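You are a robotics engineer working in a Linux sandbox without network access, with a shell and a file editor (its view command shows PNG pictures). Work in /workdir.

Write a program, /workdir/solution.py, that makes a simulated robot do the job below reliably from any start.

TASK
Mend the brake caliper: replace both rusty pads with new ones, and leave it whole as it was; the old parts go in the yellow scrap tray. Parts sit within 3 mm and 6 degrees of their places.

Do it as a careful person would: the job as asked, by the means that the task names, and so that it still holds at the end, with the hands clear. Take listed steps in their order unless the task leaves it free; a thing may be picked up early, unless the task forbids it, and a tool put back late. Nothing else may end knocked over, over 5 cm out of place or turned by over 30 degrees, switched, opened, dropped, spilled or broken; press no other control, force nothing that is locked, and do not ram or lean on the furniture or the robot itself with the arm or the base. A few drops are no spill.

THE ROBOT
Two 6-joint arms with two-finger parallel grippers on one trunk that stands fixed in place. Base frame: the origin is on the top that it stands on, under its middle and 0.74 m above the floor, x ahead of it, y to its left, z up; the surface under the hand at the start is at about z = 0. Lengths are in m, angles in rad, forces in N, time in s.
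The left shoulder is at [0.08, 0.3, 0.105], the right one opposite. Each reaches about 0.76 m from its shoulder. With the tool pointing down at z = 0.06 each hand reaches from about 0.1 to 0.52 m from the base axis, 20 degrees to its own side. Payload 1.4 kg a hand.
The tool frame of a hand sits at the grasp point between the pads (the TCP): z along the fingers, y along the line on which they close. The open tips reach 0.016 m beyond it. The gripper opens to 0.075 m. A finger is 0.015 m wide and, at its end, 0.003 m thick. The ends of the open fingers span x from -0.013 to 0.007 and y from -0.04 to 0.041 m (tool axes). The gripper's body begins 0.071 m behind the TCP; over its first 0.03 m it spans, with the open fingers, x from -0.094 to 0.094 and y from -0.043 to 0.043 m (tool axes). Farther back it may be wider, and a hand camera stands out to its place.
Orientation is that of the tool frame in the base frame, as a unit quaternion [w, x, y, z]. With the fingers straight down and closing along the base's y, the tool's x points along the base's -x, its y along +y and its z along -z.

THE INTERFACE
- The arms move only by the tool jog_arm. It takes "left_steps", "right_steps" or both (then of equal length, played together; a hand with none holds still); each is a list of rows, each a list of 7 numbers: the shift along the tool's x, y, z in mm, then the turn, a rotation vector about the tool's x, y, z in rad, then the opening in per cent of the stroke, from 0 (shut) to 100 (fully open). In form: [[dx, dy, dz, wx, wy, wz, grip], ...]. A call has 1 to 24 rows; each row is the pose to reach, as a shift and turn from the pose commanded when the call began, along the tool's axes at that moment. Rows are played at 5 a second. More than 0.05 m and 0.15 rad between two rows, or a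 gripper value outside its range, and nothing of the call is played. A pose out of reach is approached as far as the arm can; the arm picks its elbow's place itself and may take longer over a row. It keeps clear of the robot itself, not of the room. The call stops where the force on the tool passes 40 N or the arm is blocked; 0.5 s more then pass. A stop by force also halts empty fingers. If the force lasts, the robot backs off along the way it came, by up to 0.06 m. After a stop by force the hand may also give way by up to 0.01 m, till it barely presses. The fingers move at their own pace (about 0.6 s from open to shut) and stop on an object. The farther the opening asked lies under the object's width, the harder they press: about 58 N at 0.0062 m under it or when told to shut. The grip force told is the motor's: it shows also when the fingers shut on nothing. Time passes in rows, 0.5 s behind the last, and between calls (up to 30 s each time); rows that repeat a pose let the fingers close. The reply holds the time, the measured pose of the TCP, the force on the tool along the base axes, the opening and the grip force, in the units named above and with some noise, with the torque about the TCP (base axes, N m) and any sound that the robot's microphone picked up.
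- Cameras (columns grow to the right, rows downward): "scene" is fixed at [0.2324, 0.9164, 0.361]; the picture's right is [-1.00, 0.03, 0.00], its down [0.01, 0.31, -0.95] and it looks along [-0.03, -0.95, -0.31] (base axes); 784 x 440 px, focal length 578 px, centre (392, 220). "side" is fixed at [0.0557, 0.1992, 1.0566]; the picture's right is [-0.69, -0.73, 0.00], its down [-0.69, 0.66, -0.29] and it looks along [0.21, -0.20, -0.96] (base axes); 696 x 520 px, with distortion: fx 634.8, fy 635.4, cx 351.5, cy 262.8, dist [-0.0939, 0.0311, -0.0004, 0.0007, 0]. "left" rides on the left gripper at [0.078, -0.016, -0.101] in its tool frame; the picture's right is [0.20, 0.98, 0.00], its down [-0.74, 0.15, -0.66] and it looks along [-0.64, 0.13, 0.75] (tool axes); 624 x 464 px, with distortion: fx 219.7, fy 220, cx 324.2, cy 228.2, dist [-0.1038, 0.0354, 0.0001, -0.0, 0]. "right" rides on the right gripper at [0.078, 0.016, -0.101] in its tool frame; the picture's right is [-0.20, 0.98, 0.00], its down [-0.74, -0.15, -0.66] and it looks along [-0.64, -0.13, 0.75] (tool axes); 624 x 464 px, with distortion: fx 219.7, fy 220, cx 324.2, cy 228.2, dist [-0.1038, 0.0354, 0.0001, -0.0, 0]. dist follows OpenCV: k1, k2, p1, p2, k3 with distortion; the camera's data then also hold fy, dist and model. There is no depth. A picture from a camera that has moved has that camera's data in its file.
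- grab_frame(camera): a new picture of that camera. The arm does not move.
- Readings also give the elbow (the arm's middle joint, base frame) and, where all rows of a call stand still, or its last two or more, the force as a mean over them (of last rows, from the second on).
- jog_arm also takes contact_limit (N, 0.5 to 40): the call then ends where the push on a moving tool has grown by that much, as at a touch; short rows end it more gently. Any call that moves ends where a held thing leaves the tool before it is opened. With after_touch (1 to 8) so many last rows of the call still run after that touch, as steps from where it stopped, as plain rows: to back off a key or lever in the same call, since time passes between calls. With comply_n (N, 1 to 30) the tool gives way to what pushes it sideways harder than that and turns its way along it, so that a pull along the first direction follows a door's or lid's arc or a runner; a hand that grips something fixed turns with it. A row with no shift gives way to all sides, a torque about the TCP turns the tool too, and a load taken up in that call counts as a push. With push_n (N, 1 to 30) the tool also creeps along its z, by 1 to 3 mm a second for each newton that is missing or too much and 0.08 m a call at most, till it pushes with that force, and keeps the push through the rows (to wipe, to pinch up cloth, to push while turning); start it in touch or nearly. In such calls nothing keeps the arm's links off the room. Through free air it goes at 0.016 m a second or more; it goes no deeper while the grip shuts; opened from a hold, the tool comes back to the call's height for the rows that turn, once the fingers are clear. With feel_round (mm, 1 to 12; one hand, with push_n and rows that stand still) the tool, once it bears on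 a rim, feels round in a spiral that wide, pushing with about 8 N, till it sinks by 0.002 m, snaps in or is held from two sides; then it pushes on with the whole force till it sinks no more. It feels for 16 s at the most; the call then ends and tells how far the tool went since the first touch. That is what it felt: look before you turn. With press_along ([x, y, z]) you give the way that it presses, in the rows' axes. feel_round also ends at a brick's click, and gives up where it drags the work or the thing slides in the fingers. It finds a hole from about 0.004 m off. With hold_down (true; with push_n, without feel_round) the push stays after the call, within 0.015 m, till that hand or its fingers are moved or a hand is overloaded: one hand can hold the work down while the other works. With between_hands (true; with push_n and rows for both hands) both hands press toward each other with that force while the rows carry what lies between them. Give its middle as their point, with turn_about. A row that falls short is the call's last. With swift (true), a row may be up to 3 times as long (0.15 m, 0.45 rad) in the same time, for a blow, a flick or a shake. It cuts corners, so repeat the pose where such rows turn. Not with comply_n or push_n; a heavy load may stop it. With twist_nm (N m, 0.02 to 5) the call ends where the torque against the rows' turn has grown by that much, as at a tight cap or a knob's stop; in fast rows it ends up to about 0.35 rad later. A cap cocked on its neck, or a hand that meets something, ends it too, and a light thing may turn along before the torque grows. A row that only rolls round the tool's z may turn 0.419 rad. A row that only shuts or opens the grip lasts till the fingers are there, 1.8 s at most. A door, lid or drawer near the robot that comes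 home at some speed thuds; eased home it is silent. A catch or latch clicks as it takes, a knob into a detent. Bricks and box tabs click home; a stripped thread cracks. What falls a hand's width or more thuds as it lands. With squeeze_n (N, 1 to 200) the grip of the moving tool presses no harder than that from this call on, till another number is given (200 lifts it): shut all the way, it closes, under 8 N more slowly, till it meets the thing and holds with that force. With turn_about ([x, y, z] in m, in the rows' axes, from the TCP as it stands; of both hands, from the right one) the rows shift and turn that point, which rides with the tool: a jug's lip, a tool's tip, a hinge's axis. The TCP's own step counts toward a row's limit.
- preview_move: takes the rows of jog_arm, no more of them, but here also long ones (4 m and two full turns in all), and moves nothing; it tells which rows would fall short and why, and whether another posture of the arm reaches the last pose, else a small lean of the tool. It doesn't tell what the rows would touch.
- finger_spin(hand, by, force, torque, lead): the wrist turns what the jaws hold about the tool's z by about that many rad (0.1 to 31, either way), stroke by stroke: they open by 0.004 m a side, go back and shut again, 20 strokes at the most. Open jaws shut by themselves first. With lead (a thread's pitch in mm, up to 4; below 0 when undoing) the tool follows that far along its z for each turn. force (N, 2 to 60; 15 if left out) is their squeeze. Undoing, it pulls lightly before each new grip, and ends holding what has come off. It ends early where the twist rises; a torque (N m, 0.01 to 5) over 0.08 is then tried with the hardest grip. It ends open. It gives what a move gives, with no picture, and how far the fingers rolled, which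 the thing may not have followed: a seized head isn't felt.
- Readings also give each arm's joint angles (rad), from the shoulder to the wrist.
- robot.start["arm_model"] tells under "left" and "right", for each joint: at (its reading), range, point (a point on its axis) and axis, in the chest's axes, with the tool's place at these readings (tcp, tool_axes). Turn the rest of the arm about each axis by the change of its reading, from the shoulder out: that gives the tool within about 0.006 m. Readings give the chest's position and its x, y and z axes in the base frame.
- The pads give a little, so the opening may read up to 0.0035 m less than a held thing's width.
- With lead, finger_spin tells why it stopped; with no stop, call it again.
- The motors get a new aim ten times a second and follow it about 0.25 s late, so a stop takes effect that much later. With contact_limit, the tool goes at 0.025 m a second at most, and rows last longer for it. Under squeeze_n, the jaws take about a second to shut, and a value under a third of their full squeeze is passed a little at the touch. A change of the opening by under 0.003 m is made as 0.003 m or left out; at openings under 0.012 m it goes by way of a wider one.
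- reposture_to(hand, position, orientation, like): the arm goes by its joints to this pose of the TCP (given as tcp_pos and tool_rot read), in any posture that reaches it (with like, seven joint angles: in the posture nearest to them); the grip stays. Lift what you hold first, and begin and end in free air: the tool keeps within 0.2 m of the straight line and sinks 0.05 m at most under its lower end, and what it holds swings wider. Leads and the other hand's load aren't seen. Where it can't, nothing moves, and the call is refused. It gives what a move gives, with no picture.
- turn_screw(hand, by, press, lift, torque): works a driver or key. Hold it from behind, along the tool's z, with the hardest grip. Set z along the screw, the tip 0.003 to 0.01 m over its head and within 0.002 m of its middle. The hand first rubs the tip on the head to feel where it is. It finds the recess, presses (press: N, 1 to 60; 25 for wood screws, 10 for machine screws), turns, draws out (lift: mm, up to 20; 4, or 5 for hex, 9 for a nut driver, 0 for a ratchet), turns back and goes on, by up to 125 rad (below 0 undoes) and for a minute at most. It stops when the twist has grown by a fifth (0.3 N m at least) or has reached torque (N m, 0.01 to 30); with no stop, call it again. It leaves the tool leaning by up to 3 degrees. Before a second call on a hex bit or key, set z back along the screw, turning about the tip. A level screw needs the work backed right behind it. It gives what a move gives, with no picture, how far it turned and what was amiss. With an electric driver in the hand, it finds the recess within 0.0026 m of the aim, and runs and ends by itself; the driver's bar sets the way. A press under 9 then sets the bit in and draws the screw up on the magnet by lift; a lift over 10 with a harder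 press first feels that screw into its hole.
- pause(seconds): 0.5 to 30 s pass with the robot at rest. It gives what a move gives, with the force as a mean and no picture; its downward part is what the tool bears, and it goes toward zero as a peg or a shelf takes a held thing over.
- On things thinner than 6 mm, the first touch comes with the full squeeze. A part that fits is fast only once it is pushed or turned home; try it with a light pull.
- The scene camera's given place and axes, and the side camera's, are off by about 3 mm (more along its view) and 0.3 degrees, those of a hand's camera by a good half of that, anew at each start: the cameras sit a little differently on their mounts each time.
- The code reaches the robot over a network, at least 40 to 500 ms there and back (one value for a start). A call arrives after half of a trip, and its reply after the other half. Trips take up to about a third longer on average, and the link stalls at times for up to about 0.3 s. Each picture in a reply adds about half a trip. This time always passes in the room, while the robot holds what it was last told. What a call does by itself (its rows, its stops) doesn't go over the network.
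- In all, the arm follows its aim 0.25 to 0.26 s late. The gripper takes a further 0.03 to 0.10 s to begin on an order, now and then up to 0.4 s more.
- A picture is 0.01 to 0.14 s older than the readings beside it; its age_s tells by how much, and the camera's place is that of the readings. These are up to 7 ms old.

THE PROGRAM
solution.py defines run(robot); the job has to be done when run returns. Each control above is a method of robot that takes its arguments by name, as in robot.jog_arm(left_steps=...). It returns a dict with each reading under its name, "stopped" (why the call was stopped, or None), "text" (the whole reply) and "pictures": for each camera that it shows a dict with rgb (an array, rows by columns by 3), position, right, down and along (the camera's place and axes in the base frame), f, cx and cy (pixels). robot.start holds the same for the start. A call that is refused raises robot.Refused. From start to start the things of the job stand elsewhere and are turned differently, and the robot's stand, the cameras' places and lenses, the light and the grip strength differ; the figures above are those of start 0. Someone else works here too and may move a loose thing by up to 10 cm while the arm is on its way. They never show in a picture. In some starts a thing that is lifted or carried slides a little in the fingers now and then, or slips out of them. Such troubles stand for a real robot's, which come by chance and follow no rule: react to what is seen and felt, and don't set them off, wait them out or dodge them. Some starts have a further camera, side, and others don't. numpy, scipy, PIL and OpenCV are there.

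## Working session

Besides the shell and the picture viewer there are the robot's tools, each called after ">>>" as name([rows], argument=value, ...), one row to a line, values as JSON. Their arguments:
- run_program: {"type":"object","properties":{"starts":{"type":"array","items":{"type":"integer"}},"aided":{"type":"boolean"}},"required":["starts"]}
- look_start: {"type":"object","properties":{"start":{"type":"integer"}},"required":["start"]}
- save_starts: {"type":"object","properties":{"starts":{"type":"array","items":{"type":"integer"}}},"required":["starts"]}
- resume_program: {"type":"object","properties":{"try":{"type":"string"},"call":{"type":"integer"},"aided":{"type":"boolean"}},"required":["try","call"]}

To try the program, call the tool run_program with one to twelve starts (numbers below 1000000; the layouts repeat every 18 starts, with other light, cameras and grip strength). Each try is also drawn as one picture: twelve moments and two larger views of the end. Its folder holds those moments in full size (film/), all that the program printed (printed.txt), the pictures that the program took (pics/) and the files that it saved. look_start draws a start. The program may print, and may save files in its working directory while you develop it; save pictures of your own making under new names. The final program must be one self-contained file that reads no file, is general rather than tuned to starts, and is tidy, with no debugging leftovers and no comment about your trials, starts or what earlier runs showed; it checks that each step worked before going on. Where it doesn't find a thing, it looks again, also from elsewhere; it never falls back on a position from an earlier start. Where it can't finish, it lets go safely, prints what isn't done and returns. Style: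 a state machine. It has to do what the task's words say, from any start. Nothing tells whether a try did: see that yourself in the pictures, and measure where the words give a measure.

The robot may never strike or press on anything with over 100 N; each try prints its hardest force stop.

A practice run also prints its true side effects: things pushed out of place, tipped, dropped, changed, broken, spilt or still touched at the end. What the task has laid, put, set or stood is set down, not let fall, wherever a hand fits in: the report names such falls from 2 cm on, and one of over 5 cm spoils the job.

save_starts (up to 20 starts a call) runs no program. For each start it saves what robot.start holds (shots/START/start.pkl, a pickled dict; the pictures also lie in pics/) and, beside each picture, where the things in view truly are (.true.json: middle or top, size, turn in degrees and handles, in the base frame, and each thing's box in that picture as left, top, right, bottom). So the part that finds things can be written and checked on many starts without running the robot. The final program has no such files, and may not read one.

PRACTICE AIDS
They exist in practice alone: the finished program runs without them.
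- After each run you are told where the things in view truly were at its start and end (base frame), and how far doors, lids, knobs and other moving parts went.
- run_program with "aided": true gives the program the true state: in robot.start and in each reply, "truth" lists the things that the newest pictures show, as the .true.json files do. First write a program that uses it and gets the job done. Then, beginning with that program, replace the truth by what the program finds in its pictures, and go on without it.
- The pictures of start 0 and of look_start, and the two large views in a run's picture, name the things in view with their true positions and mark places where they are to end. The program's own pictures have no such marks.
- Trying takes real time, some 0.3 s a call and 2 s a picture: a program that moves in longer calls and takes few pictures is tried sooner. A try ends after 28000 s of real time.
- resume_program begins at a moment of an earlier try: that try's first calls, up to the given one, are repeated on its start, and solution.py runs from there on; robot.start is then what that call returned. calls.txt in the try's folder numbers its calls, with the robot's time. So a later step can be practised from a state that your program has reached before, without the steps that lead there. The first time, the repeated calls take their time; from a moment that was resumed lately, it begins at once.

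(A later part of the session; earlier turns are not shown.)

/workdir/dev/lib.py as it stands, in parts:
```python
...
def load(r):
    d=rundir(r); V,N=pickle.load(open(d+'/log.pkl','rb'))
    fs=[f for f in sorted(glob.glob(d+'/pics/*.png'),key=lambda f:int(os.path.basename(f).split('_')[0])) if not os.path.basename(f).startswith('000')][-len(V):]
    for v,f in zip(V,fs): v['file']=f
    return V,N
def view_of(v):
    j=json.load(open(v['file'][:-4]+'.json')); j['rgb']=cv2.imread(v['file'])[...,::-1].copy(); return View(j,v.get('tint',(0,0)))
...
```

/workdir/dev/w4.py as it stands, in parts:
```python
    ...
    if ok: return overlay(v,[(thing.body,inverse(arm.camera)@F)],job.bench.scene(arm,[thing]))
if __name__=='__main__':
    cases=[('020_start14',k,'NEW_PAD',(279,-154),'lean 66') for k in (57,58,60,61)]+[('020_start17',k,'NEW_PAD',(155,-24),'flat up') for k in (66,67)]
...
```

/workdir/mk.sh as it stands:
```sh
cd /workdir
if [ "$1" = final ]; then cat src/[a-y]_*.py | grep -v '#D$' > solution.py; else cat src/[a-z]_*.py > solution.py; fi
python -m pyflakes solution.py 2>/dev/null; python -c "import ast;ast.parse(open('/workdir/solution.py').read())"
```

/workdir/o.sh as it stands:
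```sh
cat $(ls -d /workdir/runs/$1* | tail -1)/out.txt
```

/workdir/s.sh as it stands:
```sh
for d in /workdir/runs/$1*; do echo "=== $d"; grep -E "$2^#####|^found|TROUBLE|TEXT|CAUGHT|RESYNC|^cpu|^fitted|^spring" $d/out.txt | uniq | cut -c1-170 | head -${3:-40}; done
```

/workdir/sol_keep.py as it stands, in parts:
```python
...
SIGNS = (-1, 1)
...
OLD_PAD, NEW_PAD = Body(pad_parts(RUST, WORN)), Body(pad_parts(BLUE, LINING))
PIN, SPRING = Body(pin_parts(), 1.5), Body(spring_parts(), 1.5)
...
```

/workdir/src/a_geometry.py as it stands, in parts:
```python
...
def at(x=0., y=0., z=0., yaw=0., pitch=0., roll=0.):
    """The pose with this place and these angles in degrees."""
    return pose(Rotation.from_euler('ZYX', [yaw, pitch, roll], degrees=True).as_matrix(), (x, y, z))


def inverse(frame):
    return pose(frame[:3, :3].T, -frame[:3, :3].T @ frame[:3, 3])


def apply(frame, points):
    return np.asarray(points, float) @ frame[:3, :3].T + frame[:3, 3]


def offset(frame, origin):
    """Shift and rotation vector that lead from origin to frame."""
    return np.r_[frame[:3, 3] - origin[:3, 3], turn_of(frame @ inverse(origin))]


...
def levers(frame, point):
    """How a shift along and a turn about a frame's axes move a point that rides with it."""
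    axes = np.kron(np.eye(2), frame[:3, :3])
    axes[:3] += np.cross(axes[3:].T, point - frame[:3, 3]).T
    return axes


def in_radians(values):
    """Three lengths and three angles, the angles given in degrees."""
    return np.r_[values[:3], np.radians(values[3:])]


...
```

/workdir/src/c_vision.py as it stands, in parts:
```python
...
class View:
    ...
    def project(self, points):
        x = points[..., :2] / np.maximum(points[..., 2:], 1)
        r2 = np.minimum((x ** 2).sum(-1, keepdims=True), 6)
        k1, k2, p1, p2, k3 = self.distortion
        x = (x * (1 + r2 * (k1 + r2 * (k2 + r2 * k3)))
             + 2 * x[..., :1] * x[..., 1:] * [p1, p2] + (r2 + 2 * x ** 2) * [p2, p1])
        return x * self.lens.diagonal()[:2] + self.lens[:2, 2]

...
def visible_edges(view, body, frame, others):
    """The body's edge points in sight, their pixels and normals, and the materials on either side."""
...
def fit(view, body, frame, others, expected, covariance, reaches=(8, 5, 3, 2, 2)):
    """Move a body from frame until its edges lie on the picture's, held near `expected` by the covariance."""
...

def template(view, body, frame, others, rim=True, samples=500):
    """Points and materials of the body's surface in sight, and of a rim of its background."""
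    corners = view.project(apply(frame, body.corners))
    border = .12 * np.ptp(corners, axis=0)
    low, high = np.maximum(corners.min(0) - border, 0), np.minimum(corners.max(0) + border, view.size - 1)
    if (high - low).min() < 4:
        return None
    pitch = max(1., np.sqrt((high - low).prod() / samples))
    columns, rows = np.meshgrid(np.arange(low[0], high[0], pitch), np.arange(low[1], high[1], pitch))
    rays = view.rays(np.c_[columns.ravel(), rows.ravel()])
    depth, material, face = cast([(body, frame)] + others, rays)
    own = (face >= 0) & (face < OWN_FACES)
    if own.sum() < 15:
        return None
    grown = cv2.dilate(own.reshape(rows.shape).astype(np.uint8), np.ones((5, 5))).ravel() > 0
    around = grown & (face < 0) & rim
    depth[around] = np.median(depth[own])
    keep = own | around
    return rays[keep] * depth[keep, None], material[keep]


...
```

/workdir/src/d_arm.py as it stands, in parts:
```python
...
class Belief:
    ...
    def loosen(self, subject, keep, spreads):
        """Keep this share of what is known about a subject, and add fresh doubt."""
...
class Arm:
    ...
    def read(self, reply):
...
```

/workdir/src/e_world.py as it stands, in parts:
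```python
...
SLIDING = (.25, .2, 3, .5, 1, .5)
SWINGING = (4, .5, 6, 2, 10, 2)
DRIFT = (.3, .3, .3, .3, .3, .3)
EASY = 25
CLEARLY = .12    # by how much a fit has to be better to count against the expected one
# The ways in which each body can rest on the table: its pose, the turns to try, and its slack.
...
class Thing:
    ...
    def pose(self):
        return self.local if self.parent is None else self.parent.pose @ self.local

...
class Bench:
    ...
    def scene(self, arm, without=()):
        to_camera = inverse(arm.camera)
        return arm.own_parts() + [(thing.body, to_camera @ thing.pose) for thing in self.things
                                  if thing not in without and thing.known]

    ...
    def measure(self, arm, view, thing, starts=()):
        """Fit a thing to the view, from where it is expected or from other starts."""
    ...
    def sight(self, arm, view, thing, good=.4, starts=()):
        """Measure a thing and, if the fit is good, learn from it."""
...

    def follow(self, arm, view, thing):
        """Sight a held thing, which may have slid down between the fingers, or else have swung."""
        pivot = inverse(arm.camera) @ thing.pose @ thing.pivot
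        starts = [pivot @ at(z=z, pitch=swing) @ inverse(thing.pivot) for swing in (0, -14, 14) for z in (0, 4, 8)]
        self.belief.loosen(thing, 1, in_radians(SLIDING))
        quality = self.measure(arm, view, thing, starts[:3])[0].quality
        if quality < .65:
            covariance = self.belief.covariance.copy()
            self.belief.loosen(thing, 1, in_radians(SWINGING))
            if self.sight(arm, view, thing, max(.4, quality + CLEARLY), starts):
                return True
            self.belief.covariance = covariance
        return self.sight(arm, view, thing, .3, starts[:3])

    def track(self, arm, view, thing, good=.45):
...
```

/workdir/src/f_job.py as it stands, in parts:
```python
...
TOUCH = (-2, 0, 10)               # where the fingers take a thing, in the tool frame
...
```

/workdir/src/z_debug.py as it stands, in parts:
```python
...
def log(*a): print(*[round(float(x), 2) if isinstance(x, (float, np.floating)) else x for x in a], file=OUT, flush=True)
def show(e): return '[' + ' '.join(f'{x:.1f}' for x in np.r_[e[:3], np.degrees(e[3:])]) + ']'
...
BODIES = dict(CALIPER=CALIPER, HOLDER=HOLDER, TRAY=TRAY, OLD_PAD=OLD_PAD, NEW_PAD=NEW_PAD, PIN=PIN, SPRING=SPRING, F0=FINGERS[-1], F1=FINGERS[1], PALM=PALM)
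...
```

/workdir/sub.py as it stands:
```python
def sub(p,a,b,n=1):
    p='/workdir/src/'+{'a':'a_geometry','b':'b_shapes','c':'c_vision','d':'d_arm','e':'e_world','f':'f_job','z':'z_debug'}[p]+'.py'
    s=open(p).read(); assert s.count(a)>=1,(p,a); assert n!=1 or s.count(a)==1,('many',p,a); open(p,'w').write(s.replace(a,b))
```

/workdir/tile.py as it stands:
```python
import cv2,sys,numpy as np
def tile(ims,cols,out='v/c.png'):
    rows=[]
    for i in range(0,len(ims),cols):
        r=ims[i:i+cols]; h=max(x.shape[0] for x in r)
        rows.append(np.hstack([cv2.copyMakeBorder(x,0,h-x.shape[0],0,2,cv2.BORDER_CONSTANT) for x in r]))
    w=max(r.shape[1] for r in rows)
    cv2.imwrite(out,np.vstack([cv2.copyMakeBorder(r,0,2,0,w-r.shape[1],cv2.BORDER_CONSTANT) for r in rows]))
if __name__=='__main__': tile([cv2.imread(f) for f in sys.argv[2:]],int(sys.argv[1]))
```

View /workdir/v/c.png

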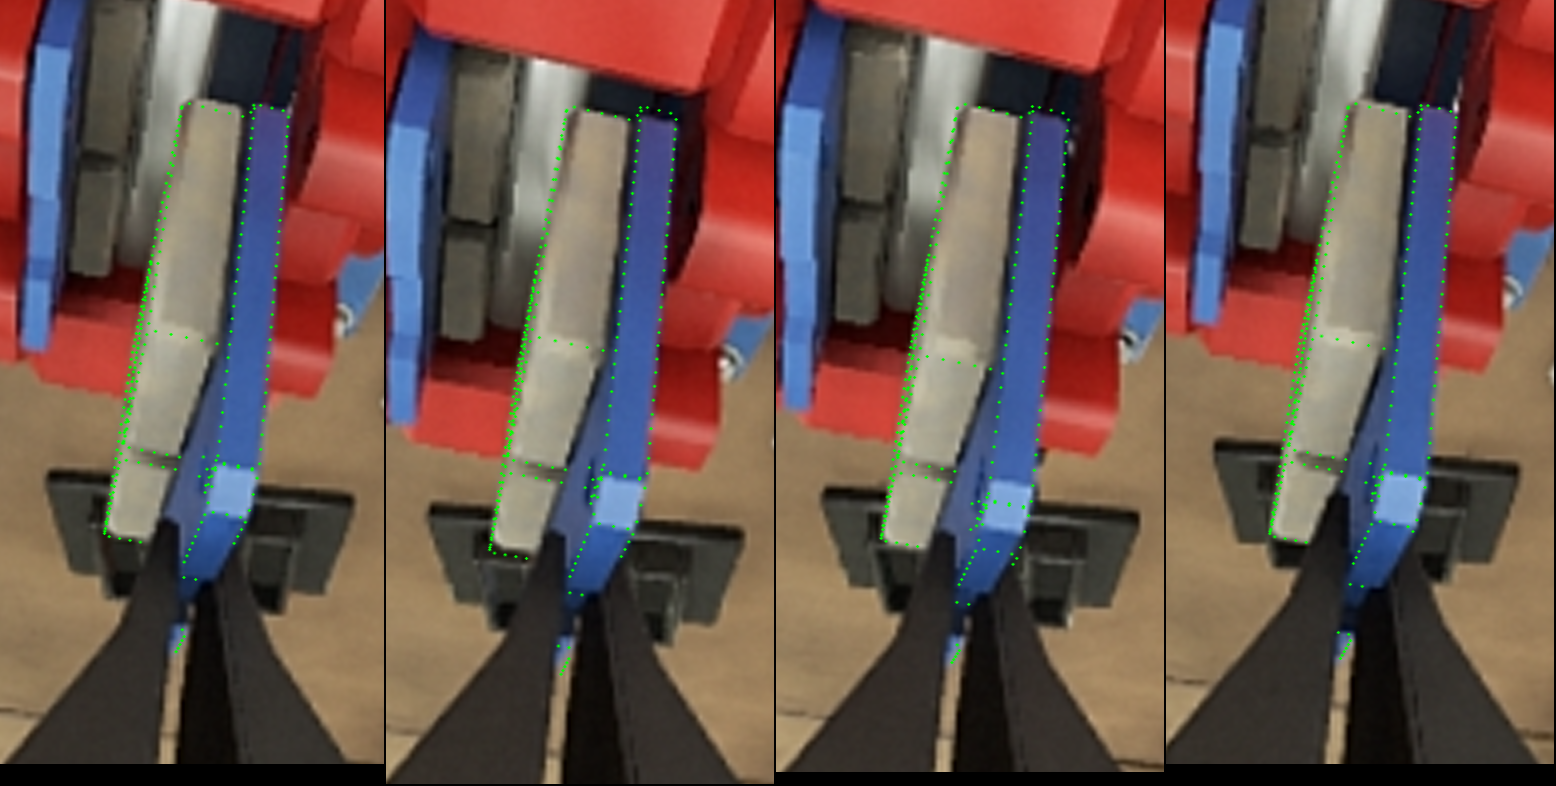

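```bash
cd /workdir && ls runs | tail -32 | tr '\n' ' '; cat > dev/sl.py <<'E'
exec(open('/workdir/dev/lib.py').read())
ZS=np.arange(-4,13,2)
for d in sys.argv[1:]:
  for r in sorted(glob.glob('/workdir/runs/'+d+'*')):
    name=os.path.basename(r); V,N=load(name); print('==',name)
    for k,n in enumerate(N):
        if n['place']!='held' or n['body']=='PIN': continue
        B=BODIES[n['body']]; v=V[n['view']]; view=view_of(v); others=[(BODIES[b],T) for b,T in n['others'] if b]
        tool=inverse(v['mount']); down=inverse(n['camera'])[:3,:3]@[0,0,-1]; down-=tool[:3,1]*(down@tool[:3,1]); down/=np.linalg.norm(down)
        e=n['pose']; cov=np.diag(in_radians((.7,.7,.7,.7,.7,.7))**2); ev=[]
        for z in ZS:
            s=at(*z*down)@e
            f=fit(view,B,s,others,s,cov,(2,))
            ev.append(down@f.information[:3,:3]@down)
        ev=np.array(ev); b=ev.argmax(); moved=offset(n['pose'],n['expected'])[:3]@down
        if ZS[b]!=0 or abs(moved)>2 or os.environ.get('ALL'): print(f"n{k} {n['name']:8} q{n['q']:.2f} moved {moved:.1f} best {ZS[b]}",ev.round(1))
E
ALL=1 python dev/sl.py 034_start129
```

```text
026_start102 026_start103 026_start104 026_start105 026_start106 026_start107 026_start108 027_start108 028_start109 028_start110 028_start111 028_start112 028_start113 028_start114 028_start115 028_start116 028_start117 028_start118 029_start9 030_start111 030_start117 031_start111 031_start117 032_start119 032_start122 032_start125 032_start128 032_start129 032_start135 033_start129 034_start129 034_start153 == 034_start129
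n39 spring   q0.74 moved 2.1 best 0 [ 2.6  5.6 22.9  6.9  1.1  0.3  1.7  3.2  3.1]
n40 spring   q0.69 moved -0.1 best 0 [ 1.8  6.1 23.1  2.2  0.3  0.2  0.3  0.8  1.3]
n47 old pad  q0.84 moved 0.3 best 0 [0.5 1.9 3.8 1.8 0.6 0.3 0.2 0.2 0.2]
n48 old pad  q0.81 moved 0.3 best 0 [0.6 1.7 2.5 1.6 0.8 0.4 0.3 0.2 0.2]
n50 old pad  q0.88 moved 0.0 best 0 [0.9 1.7 4.7 1.2 0.9 0.3 0.2 0.3 0.5]
n59 old pad  q0.76 moved 0.4 best 0 [0.2 0.3 3.5 0.5 0.4 0.2 0.2 0.2 0.2]
n60 old pad  q0.77 moved 0.0 best 0 [0.5 1.1 3.1 0.8 0.2 0.1 0.1 0.1 0.1]
n62 old pad  q0.68 moved -0.1 best 0 [0.6 1.  3.1 0.4 0.5 0.5 0.1 0.2 0.1]
n72 new pad  q0.87 moved 0.4 best 0 [0.2 0.9 3.1 0.7 0.1 0.1 0.6 0.1 0.1]
n73 new pad  q0.73 moved -0.2 best 0 [0.3 0.8 2.8 0.7 0.1 0.1 0.5 0.  0. ]
n84 new pad  q0.82 moved -1.0 best 0 [0.6 2.1 5.6 1.1 0.4 0.4 0.2 0.4 0.3]
n85 new pad  q0.84 moved 0.1 best 0 [0.5 0.7 5.  1.  0.6 0.4 0.2 0.2 0.2]
n87 new pad  q0.86 moved 0.1 best 0 [0.7 0.9 5.5 1.1 0.5 0.4 0.2 0.3 0.2]
n89 new pad  q0.81 moved 0.1 best 0 [0.7 0.6 5.3 1.2 0.5 0.4 0.2 0.5 0.2]
n99 new pad  q0.87 moved -0.7 best 0 [0.6 0.6 5.3 0.5 0.2 0.1 0.2 0.2 0.2]
n100 new pad  q0.78 moved 0.3 best 4 [0.4 1.4 1.4 1.5 2.6 0.5 0.2 0.1 0.1]
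n113 new pad  q0.86 moved -1.5 best 0 [0.7 0.6 5.4 1.1 0.2 0.1 0.1 0.1 0.1]
n114 new pad  q0.72 moved 0.2 best -2 [0.7 1.9 0.9 0.4 0.4 1.3 0.7 0.2 1.3]
n116 new pad  q0.70 moved 0.4 best 4 [0.1 2.1 0.3 0.9 2.7 1.8 1.5 0.2 0.1]
n118 new pad  q0.79 moved 0.7 best 4 [0.8 0.3 0.6 0.8 2.7 0.9 0.3 0.4 0.1]
n120 new pad  q0.77 moved 0.1 best 4 [0.1 1.  0.6 0.5 2.1 1.4 0.2 1.4 0.1]
n122 new pad  q0.79 moved 0.1 best 4 [0.7 1.  0.8 0.5 2.  0.7 0.2 1.3 0.1]
n124 new pad  q0.79 moved 0.1 best 4 [0.2 0.3 0.7 0.6 2.1 0.8 0.2 1.1 0.1]
n126 new pad  q0.84 moved 0.1 best 4 [0.4 0.4 0.8 0.8 2.  0.7 0.2 0.7 0.1]
n139 new pad  q0.86 moved -1.0 best 0 [0.7 0.4 5.4 1.3 0.2 0.1 0.1 0.1 0.1]
n140 new pad  q0.85 moved -0.2 best 0 [1.  0.4 5.8 1.3 0.2 0.2 0.1 0.1 0.1]
n142 new pad  q0.80 moved -0.2 best 0 [1.2 0.3 6.1 1.1 0.1 0.2 0.1 0.1 0.1]
n144 new pad  q0.82 moved -0.1 best 0 [0.9 0.4 5.7 1.  0.1 0.2 0.2 0.2 0.8]
n157 spring   q0.79 moved -1.4 best 0 [ 3.9  5.  26.9  1.7  0.3  0.1  5.7  5.1  0.5]
n158 spring   q0.80 moved -0.1 best 0 [ 1.1  4.5 22.9  1.9  0.5  1.   4.7  6.1  3. ]
n160 spring   q0.85 moved -0.1 best 0 [ 3.5  4.4 26.2  1.6  1.4  0.3  2.2  5.7  1.6]
```

```bash
cd /workdir && cat > /tmp/z.py <<'E'
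exec(open('/workdir/dev/lib.py').read())
V,N=load('034_start129'); ims=[]
for k in (100,114,116,118,124,140):
    n=N[k]; v=V[n['view']]; view=view_of(v); others=[(BODIES[b],T) for b,T in n['others'] if b]
    tool=inverse(v['mount']); down=inverse(n['camera'])[:3,:3]@[0,0,-1]; d=tool[:3,:3].T@down
    pivot=tool@at(*TOUCH,pitch=np.degrees(np.arctan2(d[0],d[2])))
    e=N[{100:99,140:139}.get(k,113)]['pose']; J=levers(pivot,apply(e,NEW_PAD.middle))
    print(k, pivot[:3,2]@down)
    cov=J@np.diag(in_radians((1,.4,1,.5,1,.5))**2)@J.T; res=[]
    t0=time.time()
    for x,z,p in itertools.product((-2,0,2),range(0,11,1),(-4,-2,0,2,4)):
        s=pivot@at(x=x,z=z,pitch=p)@inverse(pivot)@e
        r=fit(view,NEW_PAD,s,others,s,cov,(2,))
        res.append((down@r.information[:3,:3]@down,r.quality,r.count,(x,z,p),show(offset(inverse(pivot)@r.pose@inverse(e)@pivot,np.eye(4))),r.pose))
    res.sort(key=lambda a:-a[0]); print(time.time()-t0)
    for a in res[:8]: print('   ',np.round(a[:3],2),a[3],a[4])
E
python /tmp/z.py
```

```text
100 0.9999886361248328
0.7623622417449951
    [  3.81   0.93 195.  ] (-2, 5, -2) [-1.9 -0.1 4.8 0.0 -1.8 -0.1]
    [  3.65   0.87 199.  ] (0, 3, -2) [-0.1 0.0 3.1 0.1 -2.2 0.1]
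    [  3.62   0.79 200.  ] (2, 2, -2) [1.8 0.2 2.1 0.0 -2.1 0.3]
    [  3.53   0.38 155.  ] (2, 5, 2) [1.7 0.1 4.9 0.1 2.0 0.2]
    [  3.47   0.88 188.  ] (-2, 2, 4) [-2.1 0.0 2.0 -0.0 3.9 0.1]
    [  3.33   0.75 188.  ] (0, 6, 2) [-0.2 0.0 5.9 -0.1 1.8 0.2]
    [  3.25   0.81 180.  ] (-2, 3, -4) [-1.7 -0.1 3.1 0.0 -4.0 -0.1]
    [  3.15   0.86 194.  ] (-2, 6, 0) [-2.0 -0.1 5.8 -0.0 -0.0 -0.0]
114 0.9999190729918268
1.369232416152954
    [  5.25   0.82 211.  ] (2, 5, 2) [1.9 -0.2 5.1 0.1 1.9 -0.1]
    [  4.21   0.74 190.  ] (2, 7, 4) [1.7 -0.2 6.9 0.1 4.0 -0.1]
    [  4.14   0.8  204.  ] (0, 7, 2) [0.0 -0.0 6.7 0.1 2.1 0.1]
    [  3.75   0.76 188.  ] (0, 8, 4) [0.0 -0.1 7.9 0.2 4.0 0.0]
    [  3.42   0.76 191.  ] (-2, 9, 4) [-1.9 -0.0 9.0 0.1 3.9 0.1]
    [  3.35   0.73 193.  ] (-2, 8, 2) [-1.9 -0.0 7.8 0.1 2.0 0.1]
    [  3.19   0.57 161.  ] (-2, 5, -2) [-1.7 0.1 5.0 0.1 -2.0 0.2]
    [  3.15   0.66 177.  ] (0, 4, -2) [0.1 -0.1 4.0 0.1 -1.9 0.1]
116 0.9999096646887858
1.372147798538208
    [  5.37   0.8  214.  ] (2, 5, 2) [1.9 -0.2 5.2 0.1 1.9 -0.1]
    [  4.11   0.77 203.  ] (0, 7, 2) [0.0 -0.0 6.7 0.1 2.1 0.0]
    [  4.04   0.72 191.  ] (0, 8, 4) [0.0 -0.0 7.9 0.1 4.0 0.0]
    [  3.98   0.61 178.  ] (2, 7, 4) [1.7 -0.2 6.9 0.1 4.0 -0.1]
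    [  3.57   0.68 181.  ] (0, 4, -2) [0.1 -0.1 4.0 0.0 -1.9 0.1]
    [  3.47   0.75 205.  ] (0, 6, 2) [0.1 -0.0 6.0 0.1 1.9 0.0]
    [  3.46   0.56 160.  ] (-2, 5, -2) [-1.7 0.1 5.1 0.1 -1.9 0.1]
    [  3.46   0.63 185.  ] (-2, 8, 2) [-2.0 -0.0 7.8 0.1 2.0 0.1]
118 0.9999432615421193
1.3734612464904785
    [  5.21   0.84 215.  ] (2, 5, 2) [1.9 -0.2 5.1 0.1 1.9 -0.2]
    [  4.25   0.68 196.  ] (2, 7, 4) [1.8 -0.2 6.8 0.1 4.1 -0.1]
    [  4.18   0.81 209.  ] (0, 7, 2) [0.1 -0.0 6.7 0.2 2.2 0.0]
    [  4.01   0.75 194.  ] (0, 4, -2) [0.2 -0.1 4.0 0.1 -1.9 0.1]
    [  3.95   0.76 197.  ] (0, 8, 4) [0.0 -0.1 7.9 0.2 4.0 -0.0]
    [  3.88   0.61 168.  ] (-2, 5, -2) [-1.8 0.0 5.0 0.1 -2.0 0.1]
    [  3.6    0.67 188.  ] (-2, 9, 4) [-1.9 -0.0 9.0 0.1 3.9 0.0]
    [  3.31   0.67 192.  ] (-2, 8, 2) [-1.9 -0.0 7.8 0.1 2.1 0.0]
124 0.9999813407241035
1.3615388870239258
    [  5.53   0.76 202.  ] (0, 6, 2) [0.2 -0.1 6.0 0.2 2.2 0.0]
    [  4.93   0.77 208.  ] (2, 5, 2) [1.9 -0.2 5.1 0.1 2.2 -0.1]
    [  4.65   0.7  186.  ] (-2, 7, 2) [-1.8 -0.0 7.1 0.1 2.1 0.1]
    [  4.35   0.69 195.  ] (2, 6, 4) [1.8 -0.2 6.0 0.1 3.9 -0.1]
    [  2.96   0.73 187.  ] (0, 7, 4) [0.0 -0.1 6.9 0.2 3.8 0.0]
    [  2.96   0.6  159.  ] (-2, 6, 0) [-1.8 0.0 5.9 0.1 0.1 0.2]
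    [  2.85   0.55 152.  ] (-2, 5, -2) [-1.8 0.0 4.8 0.1 -1.8 0.2]
    [  2.85   0.74 188.  ] (0, 5, 0) [0.1 -0.1 4.9 0.1 0.2 0.0]
140 0.9999612701323852
1.3752312660217285
    [  5.74   0.84 205.  ] (0, 0, 0) [0.1 -0.0 -0.1 0.0 -0.0 0.0]
    [  4.4    0.76 189.  ] (-2, 1, 0) [-1.8 0.0 1.0 0.0 -0.1 0.1]
    [  3.63   0.65 165.  ] (-2, 0, -2) [-1.8 0.0 -0.0 0.0 -1.9 0.1]
    [  3.63   0.63 165.  ] (2, 2, 4) [1.7 -0.1 1.8 -0.0 4.1 -0.2]
    [  3.11   0.78 188.  ] (2, 0, 2) [1.8 -0.2 0.1 0.0 1.9 -0.2]
    [  3.08   0.77 183.  ] (-2, 3, 2) [-2.0 0.0 2.8 0.0 2.1 0.0]
    [  2.86   0.61 163.  ] (2, 1, 4) [1.9 -0.1 1.1 -0.0 3.9 -0.2]
    [  2.85   0.81 193.  ] (0, 1, 2) [0.1 -0.0 1.1 0.0 1.9 -0.1]
```

```bash
cd /workdir && cat > dev/sl.py <<'E'
exec(open('/workdir/dev/lib.py').read())
CH=np.array(list(itertools.product(np.arange(-3,4),np.arange(-2,12),np.arange(-8,9))),float)
MOVES=np.array([at(x=x,z=z,pitch=p) for x,z,p in CH]); STAY=np.abs(CH).sum(1).argmin()
def sharp(view,body,frames,stay,others):
    edges=visible_edges(view,body,stay,others)
    if edges is None: return None
    local,pixels,normals,_=edges
    moved=view.project(local@frames[:,:3,:3].swapaxes(1,2)+frames[:,None,:3,3])
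    w=((moved-pixels)*normals).sum(2).std(0).clip(max=4)**2
    a,b=(cv2.remap(view.image,(moved+s*normals).astype(np.float32),None,cv2.INTER_LINEAR) for s in SIGNS)
    step=np.linalg.norm(a-b,axis=2)
    return step/(step+.1)@w/w.sum()
if __name__=='__main__':
 for d in sys.argv[1:]:
  for r in sorted(glob.glob('/workdir/runs/'+d+'*')):
    name=os.path.basename(r); V,N=load(name); print('==',name); rat=[]
    for k,n in enumerate(N):
        if n['place']!='held' or n['body']=='PIN': continue
        B=BODIES[n['body']]; v=V[n['view']]; view=view_of(v); others=[(BODIES[b],T) for b,T in n['others'] if b]
        tool=inverse(v['mount']); d=tool[:3,:3].T@inverse(n['camera'])[:3,:3]@[0,0,-1]
        pivot=tool@at(*TOUCH,pitch=np.degrees(np.arctan2(d[0],d[2]))); e=n['expected']
        t0=time.time(); s=sharp(view,B,pivot@MOVES@inverse(pivot)@e,e,others)
        if s is None: print(k,'none'); continue
        near=(np.abs(CH)<=1).all(1); b=(s-.002*np.linalg.norm(CH*(2,1,1),axis=1)).argmax(); ratio=s[b]/s[near].max(); rat.append(ratio)
        if ratio>1.06 or os.environ.get('ALL'): print(f"n{k} {n['name']:8} q{n['q']:.2f} fit {show(offset(inverse(pivot)@n['pose']@inverse(e)@pivot,np.eye(4)))} stay {s[STAY]:.2f} near {s[near].max():.2f} best {s[b]:.2f} r{ratio:.2f}",CH[b],round(time.time()-t0,2))
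E
ALL=1 python dev/sl.py 034_start129
```

```text
== 034_start129
n39 spring   q0.74 fit [0.4 -0.1 2.2 0.2 0.9 -0.2] stay 0.37 near 0.68 best 0.75 r1.10 [2. 1. 2.] 0.06
n40 spring   q0.69 fit [0.2 0.1 -0.1 0.1 0.1 -0.1] stay 0.71 near 0.71 best 0.71 r1.00 [0. 0. 0.] 0.05
n47 old pad  q0.84 fit [-0.3 -0.1 0.3 0.0 -0.1 0.1] stay 0.59 near 0.60 best 0.60 r1.00 [-1.  0.  0.] 0.04
n48 old pad  q0.81 fit [-0.1 0.0 0.2 -0.1 -0.2 -0.0] stay 0.57 near 0.62 best 0.62 r1.00 [ 0.  1. -2.] 0.04
n50 old pad  q0.88 fit [-0.1 0.0 0.0 0.0 0.1 -0.0] stay 0.65 near 0.70 best 0.70 r1.00 [-1.  0.  0.] 0.04
n59 old pad  q0.76 fit [0.1 0.2 0.5 -0.5 -0.8 -0.6] stay 0.48 near 0.54 best 0.54 r1.00 [0. 1. 0.] 0.06
n60 old pad  q0.77 fit [0.2 -0.1 0.0 0.2 0.0 0.0] stay 0.58 near 0.58 best 0.58 r1.00 [0. 0. 0.] 0.05
n62 old pad  q0.68 fit [0.1 0.0 -0.1 -0.1 -0.0 -0.0] stay 0.49 near 0.51 best 0.51 r1.00 [-1.  0.  0.] 0.05
n72 new pad  q0.87 fit [0.4 0.0 0.4 -0.2 0.1 -0.1] stay 0.63 near 0.63 best 0.63 r1.00 [1. 0. 0.] 0.05
n73 new pad  q0.73 fit [0.1 0.0 -0.2 0.1 -0.1 -0.0] stay 0.58 near 0.58 best 0.58 r1.00 [-1.  0. -1.] 0.06
n84 new pad  q0.82 fit [-0.2 -0.0 -1.0 0.1 0.6 0.0] stay 0.49 near 0.62 best 0.62 r1.00 [-1. -1.  0.] 0.04
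n85 new pad  q0.84 fit [-0.2 0.0 0.1 0.1 0.0 0.1] stay 0.63 near 0.65 best 0.65 r1.00 [-1.  0.  0.] 0.04
n87 new pad  q0.86 fit [-0.1 0.0 0.1 -0.0 0.1 -0.0] stay 0.65 near 0.66 best 0.66 r1.00 [ 1. -1. -1.] 0.04
n89 new pad  q0.81 fit [-0.1 0.0 0.1 -0.0 -0.0 0.0] stay 0.65 near 0.66 best 0.66 r1.00 [ 1. -1. -1.] 0.04
n99 new pad  q0.87 fit [0.1 0.0 -0.7 -0.2 -0.4 -0.1] stay 0.56 near 0.66 best 0.66 r1.00 [ 0. -1. -1.] 0.05
n100 new pad  q0.78 fit [0.1 0.0 0.3 -0.1 -0.1 0.3] stay 0.36 near 0.47 best 0.65 r1.39 [-1.  4. -1.] 0.05
n113 new pad  q0.86 fit [-0.1 0.1 -1.5 -0.3 -0.4 0.1] stay 0.39 near 0.57 best 0.57 r1.01 [ 1. -2.  0.] 0.05
n114 new pad  q0.72 fit [0.2 -0.1 0.2 0.2 0.0 0.1] stay 0.32 near 0.38 best 0.63 r1.66 [1. 6. 2.] 0.05
n116 new pad  q0.70 fit [0.2 -0.1 0.4 0.0 0.0 -0.0] stay 0.30 near 0.38 best 0.66 r1.74 [0. 6. 2.] 0.05
n118 new pad  q0.79 fit [0.2 -0.1 0.7 -0.0 0.2 0.0] stay 0.29 near 0.37 best 0.65 r1.75 [-1.  6.  2.] 0.06
n120 new pad  q0.77 fit [0.3 -0.0 0.1 0.2 0.7 -0.1] stay 0.35 near 0.43 best 0.64 r1.48 [1. 4. 2.] 0.05
n122 new pad  q0.79 fit [0.2 -0.0 0.1 -0.1 0.4 -0.1] stay 0.32 near 0.41 best 0.65 r1.58 [-1.  5.  2.] 0.05
n124 new pad  q0.79 fit [0.2 -0.0 0.1 -0.1 0.4 -0.0] stay 0.33 near 0.44 best 0.65 r1.46 [0. 4. 1.] 0.05
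n126 new pad  q0.84 fit [0.1 0.0 0.1 -0.1 0.1 0.0] stay 0.36 near 0.45 best 0.57 r1.26 [0. 4. 1.] 0.05
n139 new pad  q0.86 fit [0.1 0.1 -1.0 -0.1 -0.0 0.3] stay 0.46 near 0.57 best 0.57 r1.00 [ 0. -1.  0.] 0.05
n140 new pad  q0.85 fit [0.3 -0.1 -0.2 -0.0 -0.1 0.0] stay 0.65 near 0.65 best 0.65 r1.00 [0. 0. 0.] 0.05
n142 new pad  q0.80 fit [0.2 -0.1 -0.2 0.0 -0.1 -0.0] stay 0.66 near 0.66 best 0.66 r1.00 [0. 0. 0.] 0.05
n144 new pad  q0.82 fit [0.2 -0.1 -0.1 0.0 -0.0 -0.0] stay 0.63 near 0.64 best 0.63 r0.99 [0. 0. 0.] 0.05
n157 spring   q0.79 fit [0.2 -0.0 -1.3 0.2 1.1 -0.1] stay 0.42 near 0.70 best 0.72 r1.04 [-2.  0.  1.] 0.05
n158 spring   q0.80 fit [0.3 -0.0 -0.1 0.1 0.2 -0.0] stay 0.72 near 0.72 best 0.72 r1.00 [0. 0. 0.] 0.05
n160 spring   q0.85 fit [0.2 0.0 -0.1 0.0 0.3 -0.1] stay 0.75 near 0.76 best 0.76 r1.00 [0. 0. 1.] 0.05
```

```bash
cd /workdir && (python dev/sl.py 026 034_start153 > /tmp/a.txt 2>&1 & python dev/sl.py 028 032 > /tmp/b.txt 2>&1; wait); cat /tmp/a.txt /tmp/b.txt | cut -c1-150
```

```text
== 026_start100
n60 old pad  q0.74 fit [-0.1 -0.0 -0.2 0.1 -0.7 -0.8] stay 0.47 near 0.48 best 0.51 r1.07 [-2.  1.  0.] 0.1
== 026_start101
n97 new pad  q0.47 fit [0.5 -0.1 -1.0 0.3 0.2 -0.1] stay 0.37 near 0.39 best 0.45 r1.17 [ 0. -2.  3.] 0.08
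n98 new pad  q0.47 fit [0.1 -0.1 -0.5 0.2 0.4 -0.1] stay 0.37 near 0.39 best 0.45 r1.17 [ 0. -2.  3.] 0.06
n99 new pad  q0.45 fit [0.0 0.1 -0.1 0.3 -0.3 -0.0] stay 0.39 near 0.42 best 0.48 r1.13 [ 0. -2.  3.] 0.06
n100 new pad  q0.44 fit [0.0 0.0 -0.1 0.2 -0.1 -0.0] stay 0.39 near 0.42 best 0.48 r1.13 [ 0. -2.  3.] 0.05
== 026_start102
== 026_start103
n87 new pad  q0.85 fit [-0.1 0.1 -0.6 -0.4 -0.1 0.0] stay 0.39 near 0.46 best 0.54 r1.18 [ 0.  1. -4.] 0.08
n93 new pad  q0.78 fit [0.2 -0.0 1.0 -0.1 0.1 -0.1] stay 0.35 near 0.41 best 0.66 r1.62 [ 1.  4. -1.] 0.06
n95 new pad  q0.81 fit [0.2 -0.1 0.2 -0.0 0.1 -0.0] stay 0.36 near 0.48 best 0.66 r1.36 [-1.  4. -1.] 0.06
n97 new pad  q0.81 fit [0.2 -0.0 1.6 -0.1 0.1 -0.0] stay 0.36 near 0.52 best 0.68 r1.31 [ 0.  3. -1.] 0.15
== 026_start104
== 026_start105
== 026_start106
n92 new pad  q0.72 fit [2.1 0.2 -1.8 0.1 3.9 0.4] stay 0.53 near 0.57 best 0.61 r1.08 [ 3. -2.  1.] 0.06
n93 new pad  q0.77 fit [0.4 -0.0 -0.6 -0.0 -0.0 -0.1] stay 0.52 near 0.57 best 0.63 r1.11 [ 2. -1. -3.] 0.11
n96 new pad  q0.66 fit [0.3 -0.0 0.2 -0.1 0.1 -0.0] stay 0.49 near 0.56 best 0.62 r1.10 [ 3. -1. -3.] 0.14
n98 new pad  q0.76 fit [0.2 -0.1 -0.2 -0.0 0.0 0.1] stay 0.51 near 0.54 best 0.62 r1.13 [ 3. -1. -3.] 0.06
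== 026_start107
== 026_start108
== 034_start153
== 028_start109
== 028_start110
== 028_start111
n58 old pad  q0.68 fit [-0.1 -0.1 0.2 0.1 -0.4 -0.2] stay 0.49 near 0.56 best 0.67 r1.19 [-2.  6.  0.] 0.04
n60 old pad  q0.73 fit [-0.2 0.0 1.8 0.0 0.0 0.0] stay 0.51 near 0.54 best 0.63 r1.16 [-1.  3. -1.] 0.04
n69 old pad  q0.68 fit [0.7 -0.0 1.8 0.1 0.2 -0.1] stay 0.37 near 0.49 best 0.57 r1.18 [ 1.  4. -1.] 0.05
n95 new pad  q0.85 fit [-0.4 0.0 6.9 -0.0 3.0 0.1] stay 0.40 near 0.47 best 0.70 r1.48 [0. 6. 2.] 0.05
== 028_start112
n47 old pad  q0.88 fit [-0.2 0.0 2.8 -0.1 -0.0 0.2] stay 0.45 near 0.59 best 0.63 r1.06 [-1.  3.  2.] 0.06
n100 new pad  q0.83 fit [0.4 0.1 1.1 -0.2 0.4 0.4] stay 0.30 near 0.35 best 0.58 r1.63 [ 3.  5. -2.] 0.06
n101 new pad  q0.77 fit [0.2 -0.1 0.3 0.2 0.4 0.1] stay 0.32 near 0.36 best 0.57 r1.59 [ 3.  4. -2.] 0.06
n103 new pad  q0.75 fit [2.7 0.1 3.3 0.0 -2.6 -0.3] stay 0.34 near 0.38 best 0.58 r1.54 [ 2.  4. -2.] 0.12
n104 new pad  q0.64 fit [0.1 -0.0 0.1 0.0 0.3 -0.1] stay 0.34 near 0.38 best 0.58 r1.54 [ 2.  4. -2.] 0.1
n106 new pad  q0.66 fit [0.2 -0.0 0.2 -0.0 0.5 -0.1] stay 0.33 near 0.38 best 0.56 r1.49 [ 3.  3. -3.] 0.06
== 028_start113
== 028_start114
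n120 spring   q0.76 fit [0.2 -0.1 3.2 0.1 -0.4 0.3] stay 0.24 near 0.47 best 0.76 r1.64 [ 0.  3. -4.] 0.05
== 028_start115
== 028_start116
== 028_start117
== 028_start118
n130 spring   q0.73 fit [1.0 -0.1 2.4 -0.0 -2.5 0.4] stay 0.23 near 0.57 best 0.67 r1.18 [ 0.  3. -1.] 0.15
n131 spring   q0.62 fit [0.2 -0.1 2.9 0.1 -0.1 0.2] stay 0.23 near 0.57 best 0.67 r1.18 [ 0.  3. -1.] 0.15
== 032_start119
== 032_start122
== 032_start125
n56 old pad  q0.77 fit [0.7 -0.0 0.4 -1.0 -4.8 -0.5] stay 0.52 near 0.56 best 0.60 r1.08 [-1.  1. -2.] 0.05
n80 new pad  q0.84 fit [0.6 -0.1 4.8 0.2 2.1 0.0] stay 0.39 near 0.44 best 0.68 r1.53 [0. 5. 2.] 0.05
== 032_start128
n59 old pad  q0.75 fit [-0.2 0.0 3.0 0.0 -0.5 0.2] stay 0.47 near 0.52 best 0.62 r1.19 [ 0.  3. -2.] 0.05
n94 new pad  q0.77 fit [-0.1 0.1 -2.4 -0.1 0.6 0.1] stay 0.35 near 0.46 best 0.63 r1.35 [-2. -2.  1.] 0.04
== 032_start129
n159 new pad  q0.80 fit [0.1 0.0 -0.1 -0.1 -1.5 -0.1] stay 0.51 near 0.69 best 0.74 r1.07 [ 0. -1. -2.] 0.05
n160 new pad  q0.62 fit [-0.1 -0.2 2.5 0.4 -2.3 -0.2] stay 0.45 near 0.55 best 0.69 r1.24 [ 1.  8. -3.] 0.05
n161 new pad  q0.66 fit [0.2 -0.0 0.8 0.1 -0.1 -0.0] stay 0.68 near 0.68 best 0.73 r1.07 [ 1.  5. -1.] 0.04
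n258 new pad  q0.70 fit [-0.5 0.1 0.0 -0.1 1.2 -0.1] stay 0.51 near 0.59 best 0.67 r1.14 [-1.  1.  3.] 0.06
n276 new pad  q1.00 fit [-2.2 0.0 0.7 -0.2 12.5 0.1] stay 0.40 near 0.45 best 0.57 r1.26 [-2. -2.  8.] 0.07
== 032_start135
n110 new pad  q0.70 fit [0.9 -0.0 2.5 0.6 0.8 0.5] stay 0.26 near 0.31 best 0.64 r2.10 [0. 7. 3.] 0.06
n111 new pad  q0.65 fit [0.0 0.0 0.2 0.3 0.1 -0.1] stay 0.26 near 0.31 best 0.64 r2.10 [0. 7. 3.] 0.05
```

```bash
cd /workdir && cp -r src src_v7 && cat sub.py && python - <<'E'
exec(open('/workdir/sub.py').read())
sub('c','''def template(view, body, frame, others, rim=True, samples=500):''','''def sharpness(view, body, frame, others, trials):
    """How sharply the picture steps at the body's edges in poses near frame; edges that tell them apart count most."""
    edges = visible_edges(view, body, frame, others)
    if edges is None:
        return np.zeros(len(trials))
    local, pixels, normals, _ = edges
    moved = view.project(local @ trials[:, :3, :3].swapaxes(1, 2) + trials[:, None, :3, 3])
    weights = ((moved - pixels) * normals).sum(2).std(0).clip(max=4) ** 2
    before, after = (cv2.remap(view.image, np.float32(moved + s * normals), None, cv2.INTER_LINEAR) for s in SIGNS)
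    steps = np.linalg.norm(after - before, axis=2)
    return steps / (steps + .1) @ weights / weights.sum()


def template(view, body, frame, others, rim=True, samples=500):''')
sub('e','''EASY = 25
''','''# The ways in which a held thing may have slid: sideways, down, and swinging by degrees.
SLIDES = np.array(list(itertools.product(range(-3, 4), range(-4, 12), range(-8, 9))))
SLIDE_POSES = np.array([at(x=x, z=z, pitch=swing) for x, z, swing in SLIDES])
EASY = 25
''')
sub('e','''    def follow(self, arm, view, thing):
        """Sight a held thing, which may have slid down between the fingers, or else have swung."""
        pivot = inverse(arm.camera) @ thing.pose @ thing.pivot
        starts = [pivot @ at(z=z, pitch=swing) @ inverse(thing.pivot) for swing in (0, -14, 14) for z in (0, 4, 8)]
        self.belief.loosen(thing, 1, in_radians(SLIDING))
        quality = self.measure(arm, view, thing, starts[:3])[0].quality
        if quality < .65:
            covariance = self.belief.covariance.copy()
            self.belief.loosen(thing, 1, in_radians(SWINGING))
            if self.sight(arm, view, thing, max(.4, quality + CLEARLY), starts):
                return True
            self.belief.covariance = covariance
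        return self.sight(arm, view, thing, .3, starts[:3])
''','''    def note_slide(self, arm, view, thing):
        """Shift a held thing to where its edges show clearly sharper than where it is expected."""
        to_camera, slid = inverse(arm.camera) @ thing.pose, thing.pivot @ SLIDE_POSES @ inverse(thing.pivot)
        scores = sharpness(view, thing.body, to_camera, self.scene(arm, [thing]), to_camera @ slid)
        best = (scores - .002 * np.linalg.norm(SLIDES * (3, 1, 1), axis=1)).argmax()
        if scores[best] > 1.1 * scores[np.abs(SLIDES).max(1) <= 1].max():
            log('SLID', SLIDES[best], scores[best] / scores[np.abs(SLIDES).max(1) <= 1].max())  #D
            thing.local = thing.local @ slid[best]
            self.belief.loosen(thing, 1, thing.slack / 2)

    def follow(self, arm, view, thing):
        """Sight a held thing, which may have slid a little between the fingers, or else have swung far."""
        if thing.body is not PIN:
            self.note_slide(arm, view, thing)
        self.belief.loosen(thing, 1, in_radians(SLIDING))
        quality = self.measure(arm, view, thing)[0].quality
        if quality < .65:
            covariance, pivot = self.belief.covariance.copy(), inverse(arm.camera) @ thing.pose @ thing.pivot
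            starts = [pivot @ at(z=z, pitch=swing) @ inverse(thing.pivot) for swing in (0, -14, 14) for z in (0, 4, 8)]
            self.belief.loosen(thing, 1, in_radians(SWINGING))
            if self.sight(arm, view, thing, max(.4, quality + CLEARLY), starts):
                return True
            self.belief.covariance = covariance
        return self.sight(arm, view, thing, .3)
''')
E
sed -i 's/|RESYNC|/|RESYNC|^SLID|/' s.sh; sh mk.sh;  grep -v '#D$' src/[a-y]_*.py -h | awk 'length>120'; sh o.sh 032_start135 | sed -n '/n110 /,+16p' | cut -c1-140
```

```text
def sub(p,a,b,n=1):
    p='/workdir/src/'+{'a':'a_geometry','b':'b_shapes','c':'c_vision','d':'d_arm','e':'e_world','f':'f_job','z':'z_debug'}[p]+'.py'
    s=open(p).read(); assert s.count(a)>=1,(p,a); assert n!=1 or s.count(a)==1,('many',p,a); open(p,'w').write(s.replace(a,b))
  #55 n110 new pad q0.70 n155 l0.89 [1.1 -1.5 -2.5 -0.6 -0.8 -0.5] BAD
  #55 n111 new pad q0.65 n122 l0.81 [0.3 -0.1 -0.1 -0.0 -0.3 0.1] 
bare 0.79 0.95
  lower 29 [-1.4 -0.7 29.5 -0.1 0.0 0.1] [2.6, 0.3, -1.1]
  lower 17 [-0.7 -0.0 17.7 -0.1 0.0 -0.1] [0.5, 1.1, -2.1]
  lower 5 [-0.5 -0.2 7.7 -0.0 0.2 -0.3] [0.6, -0.4, 10.1]
  lower 2 [-0.4 -0.3 6.8 0.2 0.0 -0.3] [0.7, -2.7, 15.5]
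  #56 n112 caliper q0.74 n562 l0.81 [-1.9 2.0 2.0 0.3 -0.1 0.3] BAD
  #56 n113 caliper q0.74 n557 l0.81 [-1.8 2.0 2.0 0.3 -0.1 0.3] 
  #56 n114 new pad q0.91 n234 l0.89 [0.0 -2.7 -0.1 0.0 -0.0 -0.5] 
== take new pad 1 346.6
  #57 n115 new pad q0.96 n330 l0.88 [0.4 -3.7 0.8 -0.2 0.2 0.3] 
  #58 n116 new pad q0.86 n227 l0.88 [0.6 -0.5 0.9 -0.1 -0.1 -0.1] 
  #59 n117 new pad q0.91 n219 l0.86 [0.8 0.4 0.4 -0.1 0.1 0.1] 
grasp new pad 5.0 [0.5 -0.6 -0.6 -0.2 -0.0 0.1]
  #60 n118 new pad q0.87 n167 l0.88 [0.1 0.3 0.7 -0.1 -0.1 -0.4] 
    in hand [0.3 0.1 -0.7 -0.1 -0.1 0.4] 5.0
```

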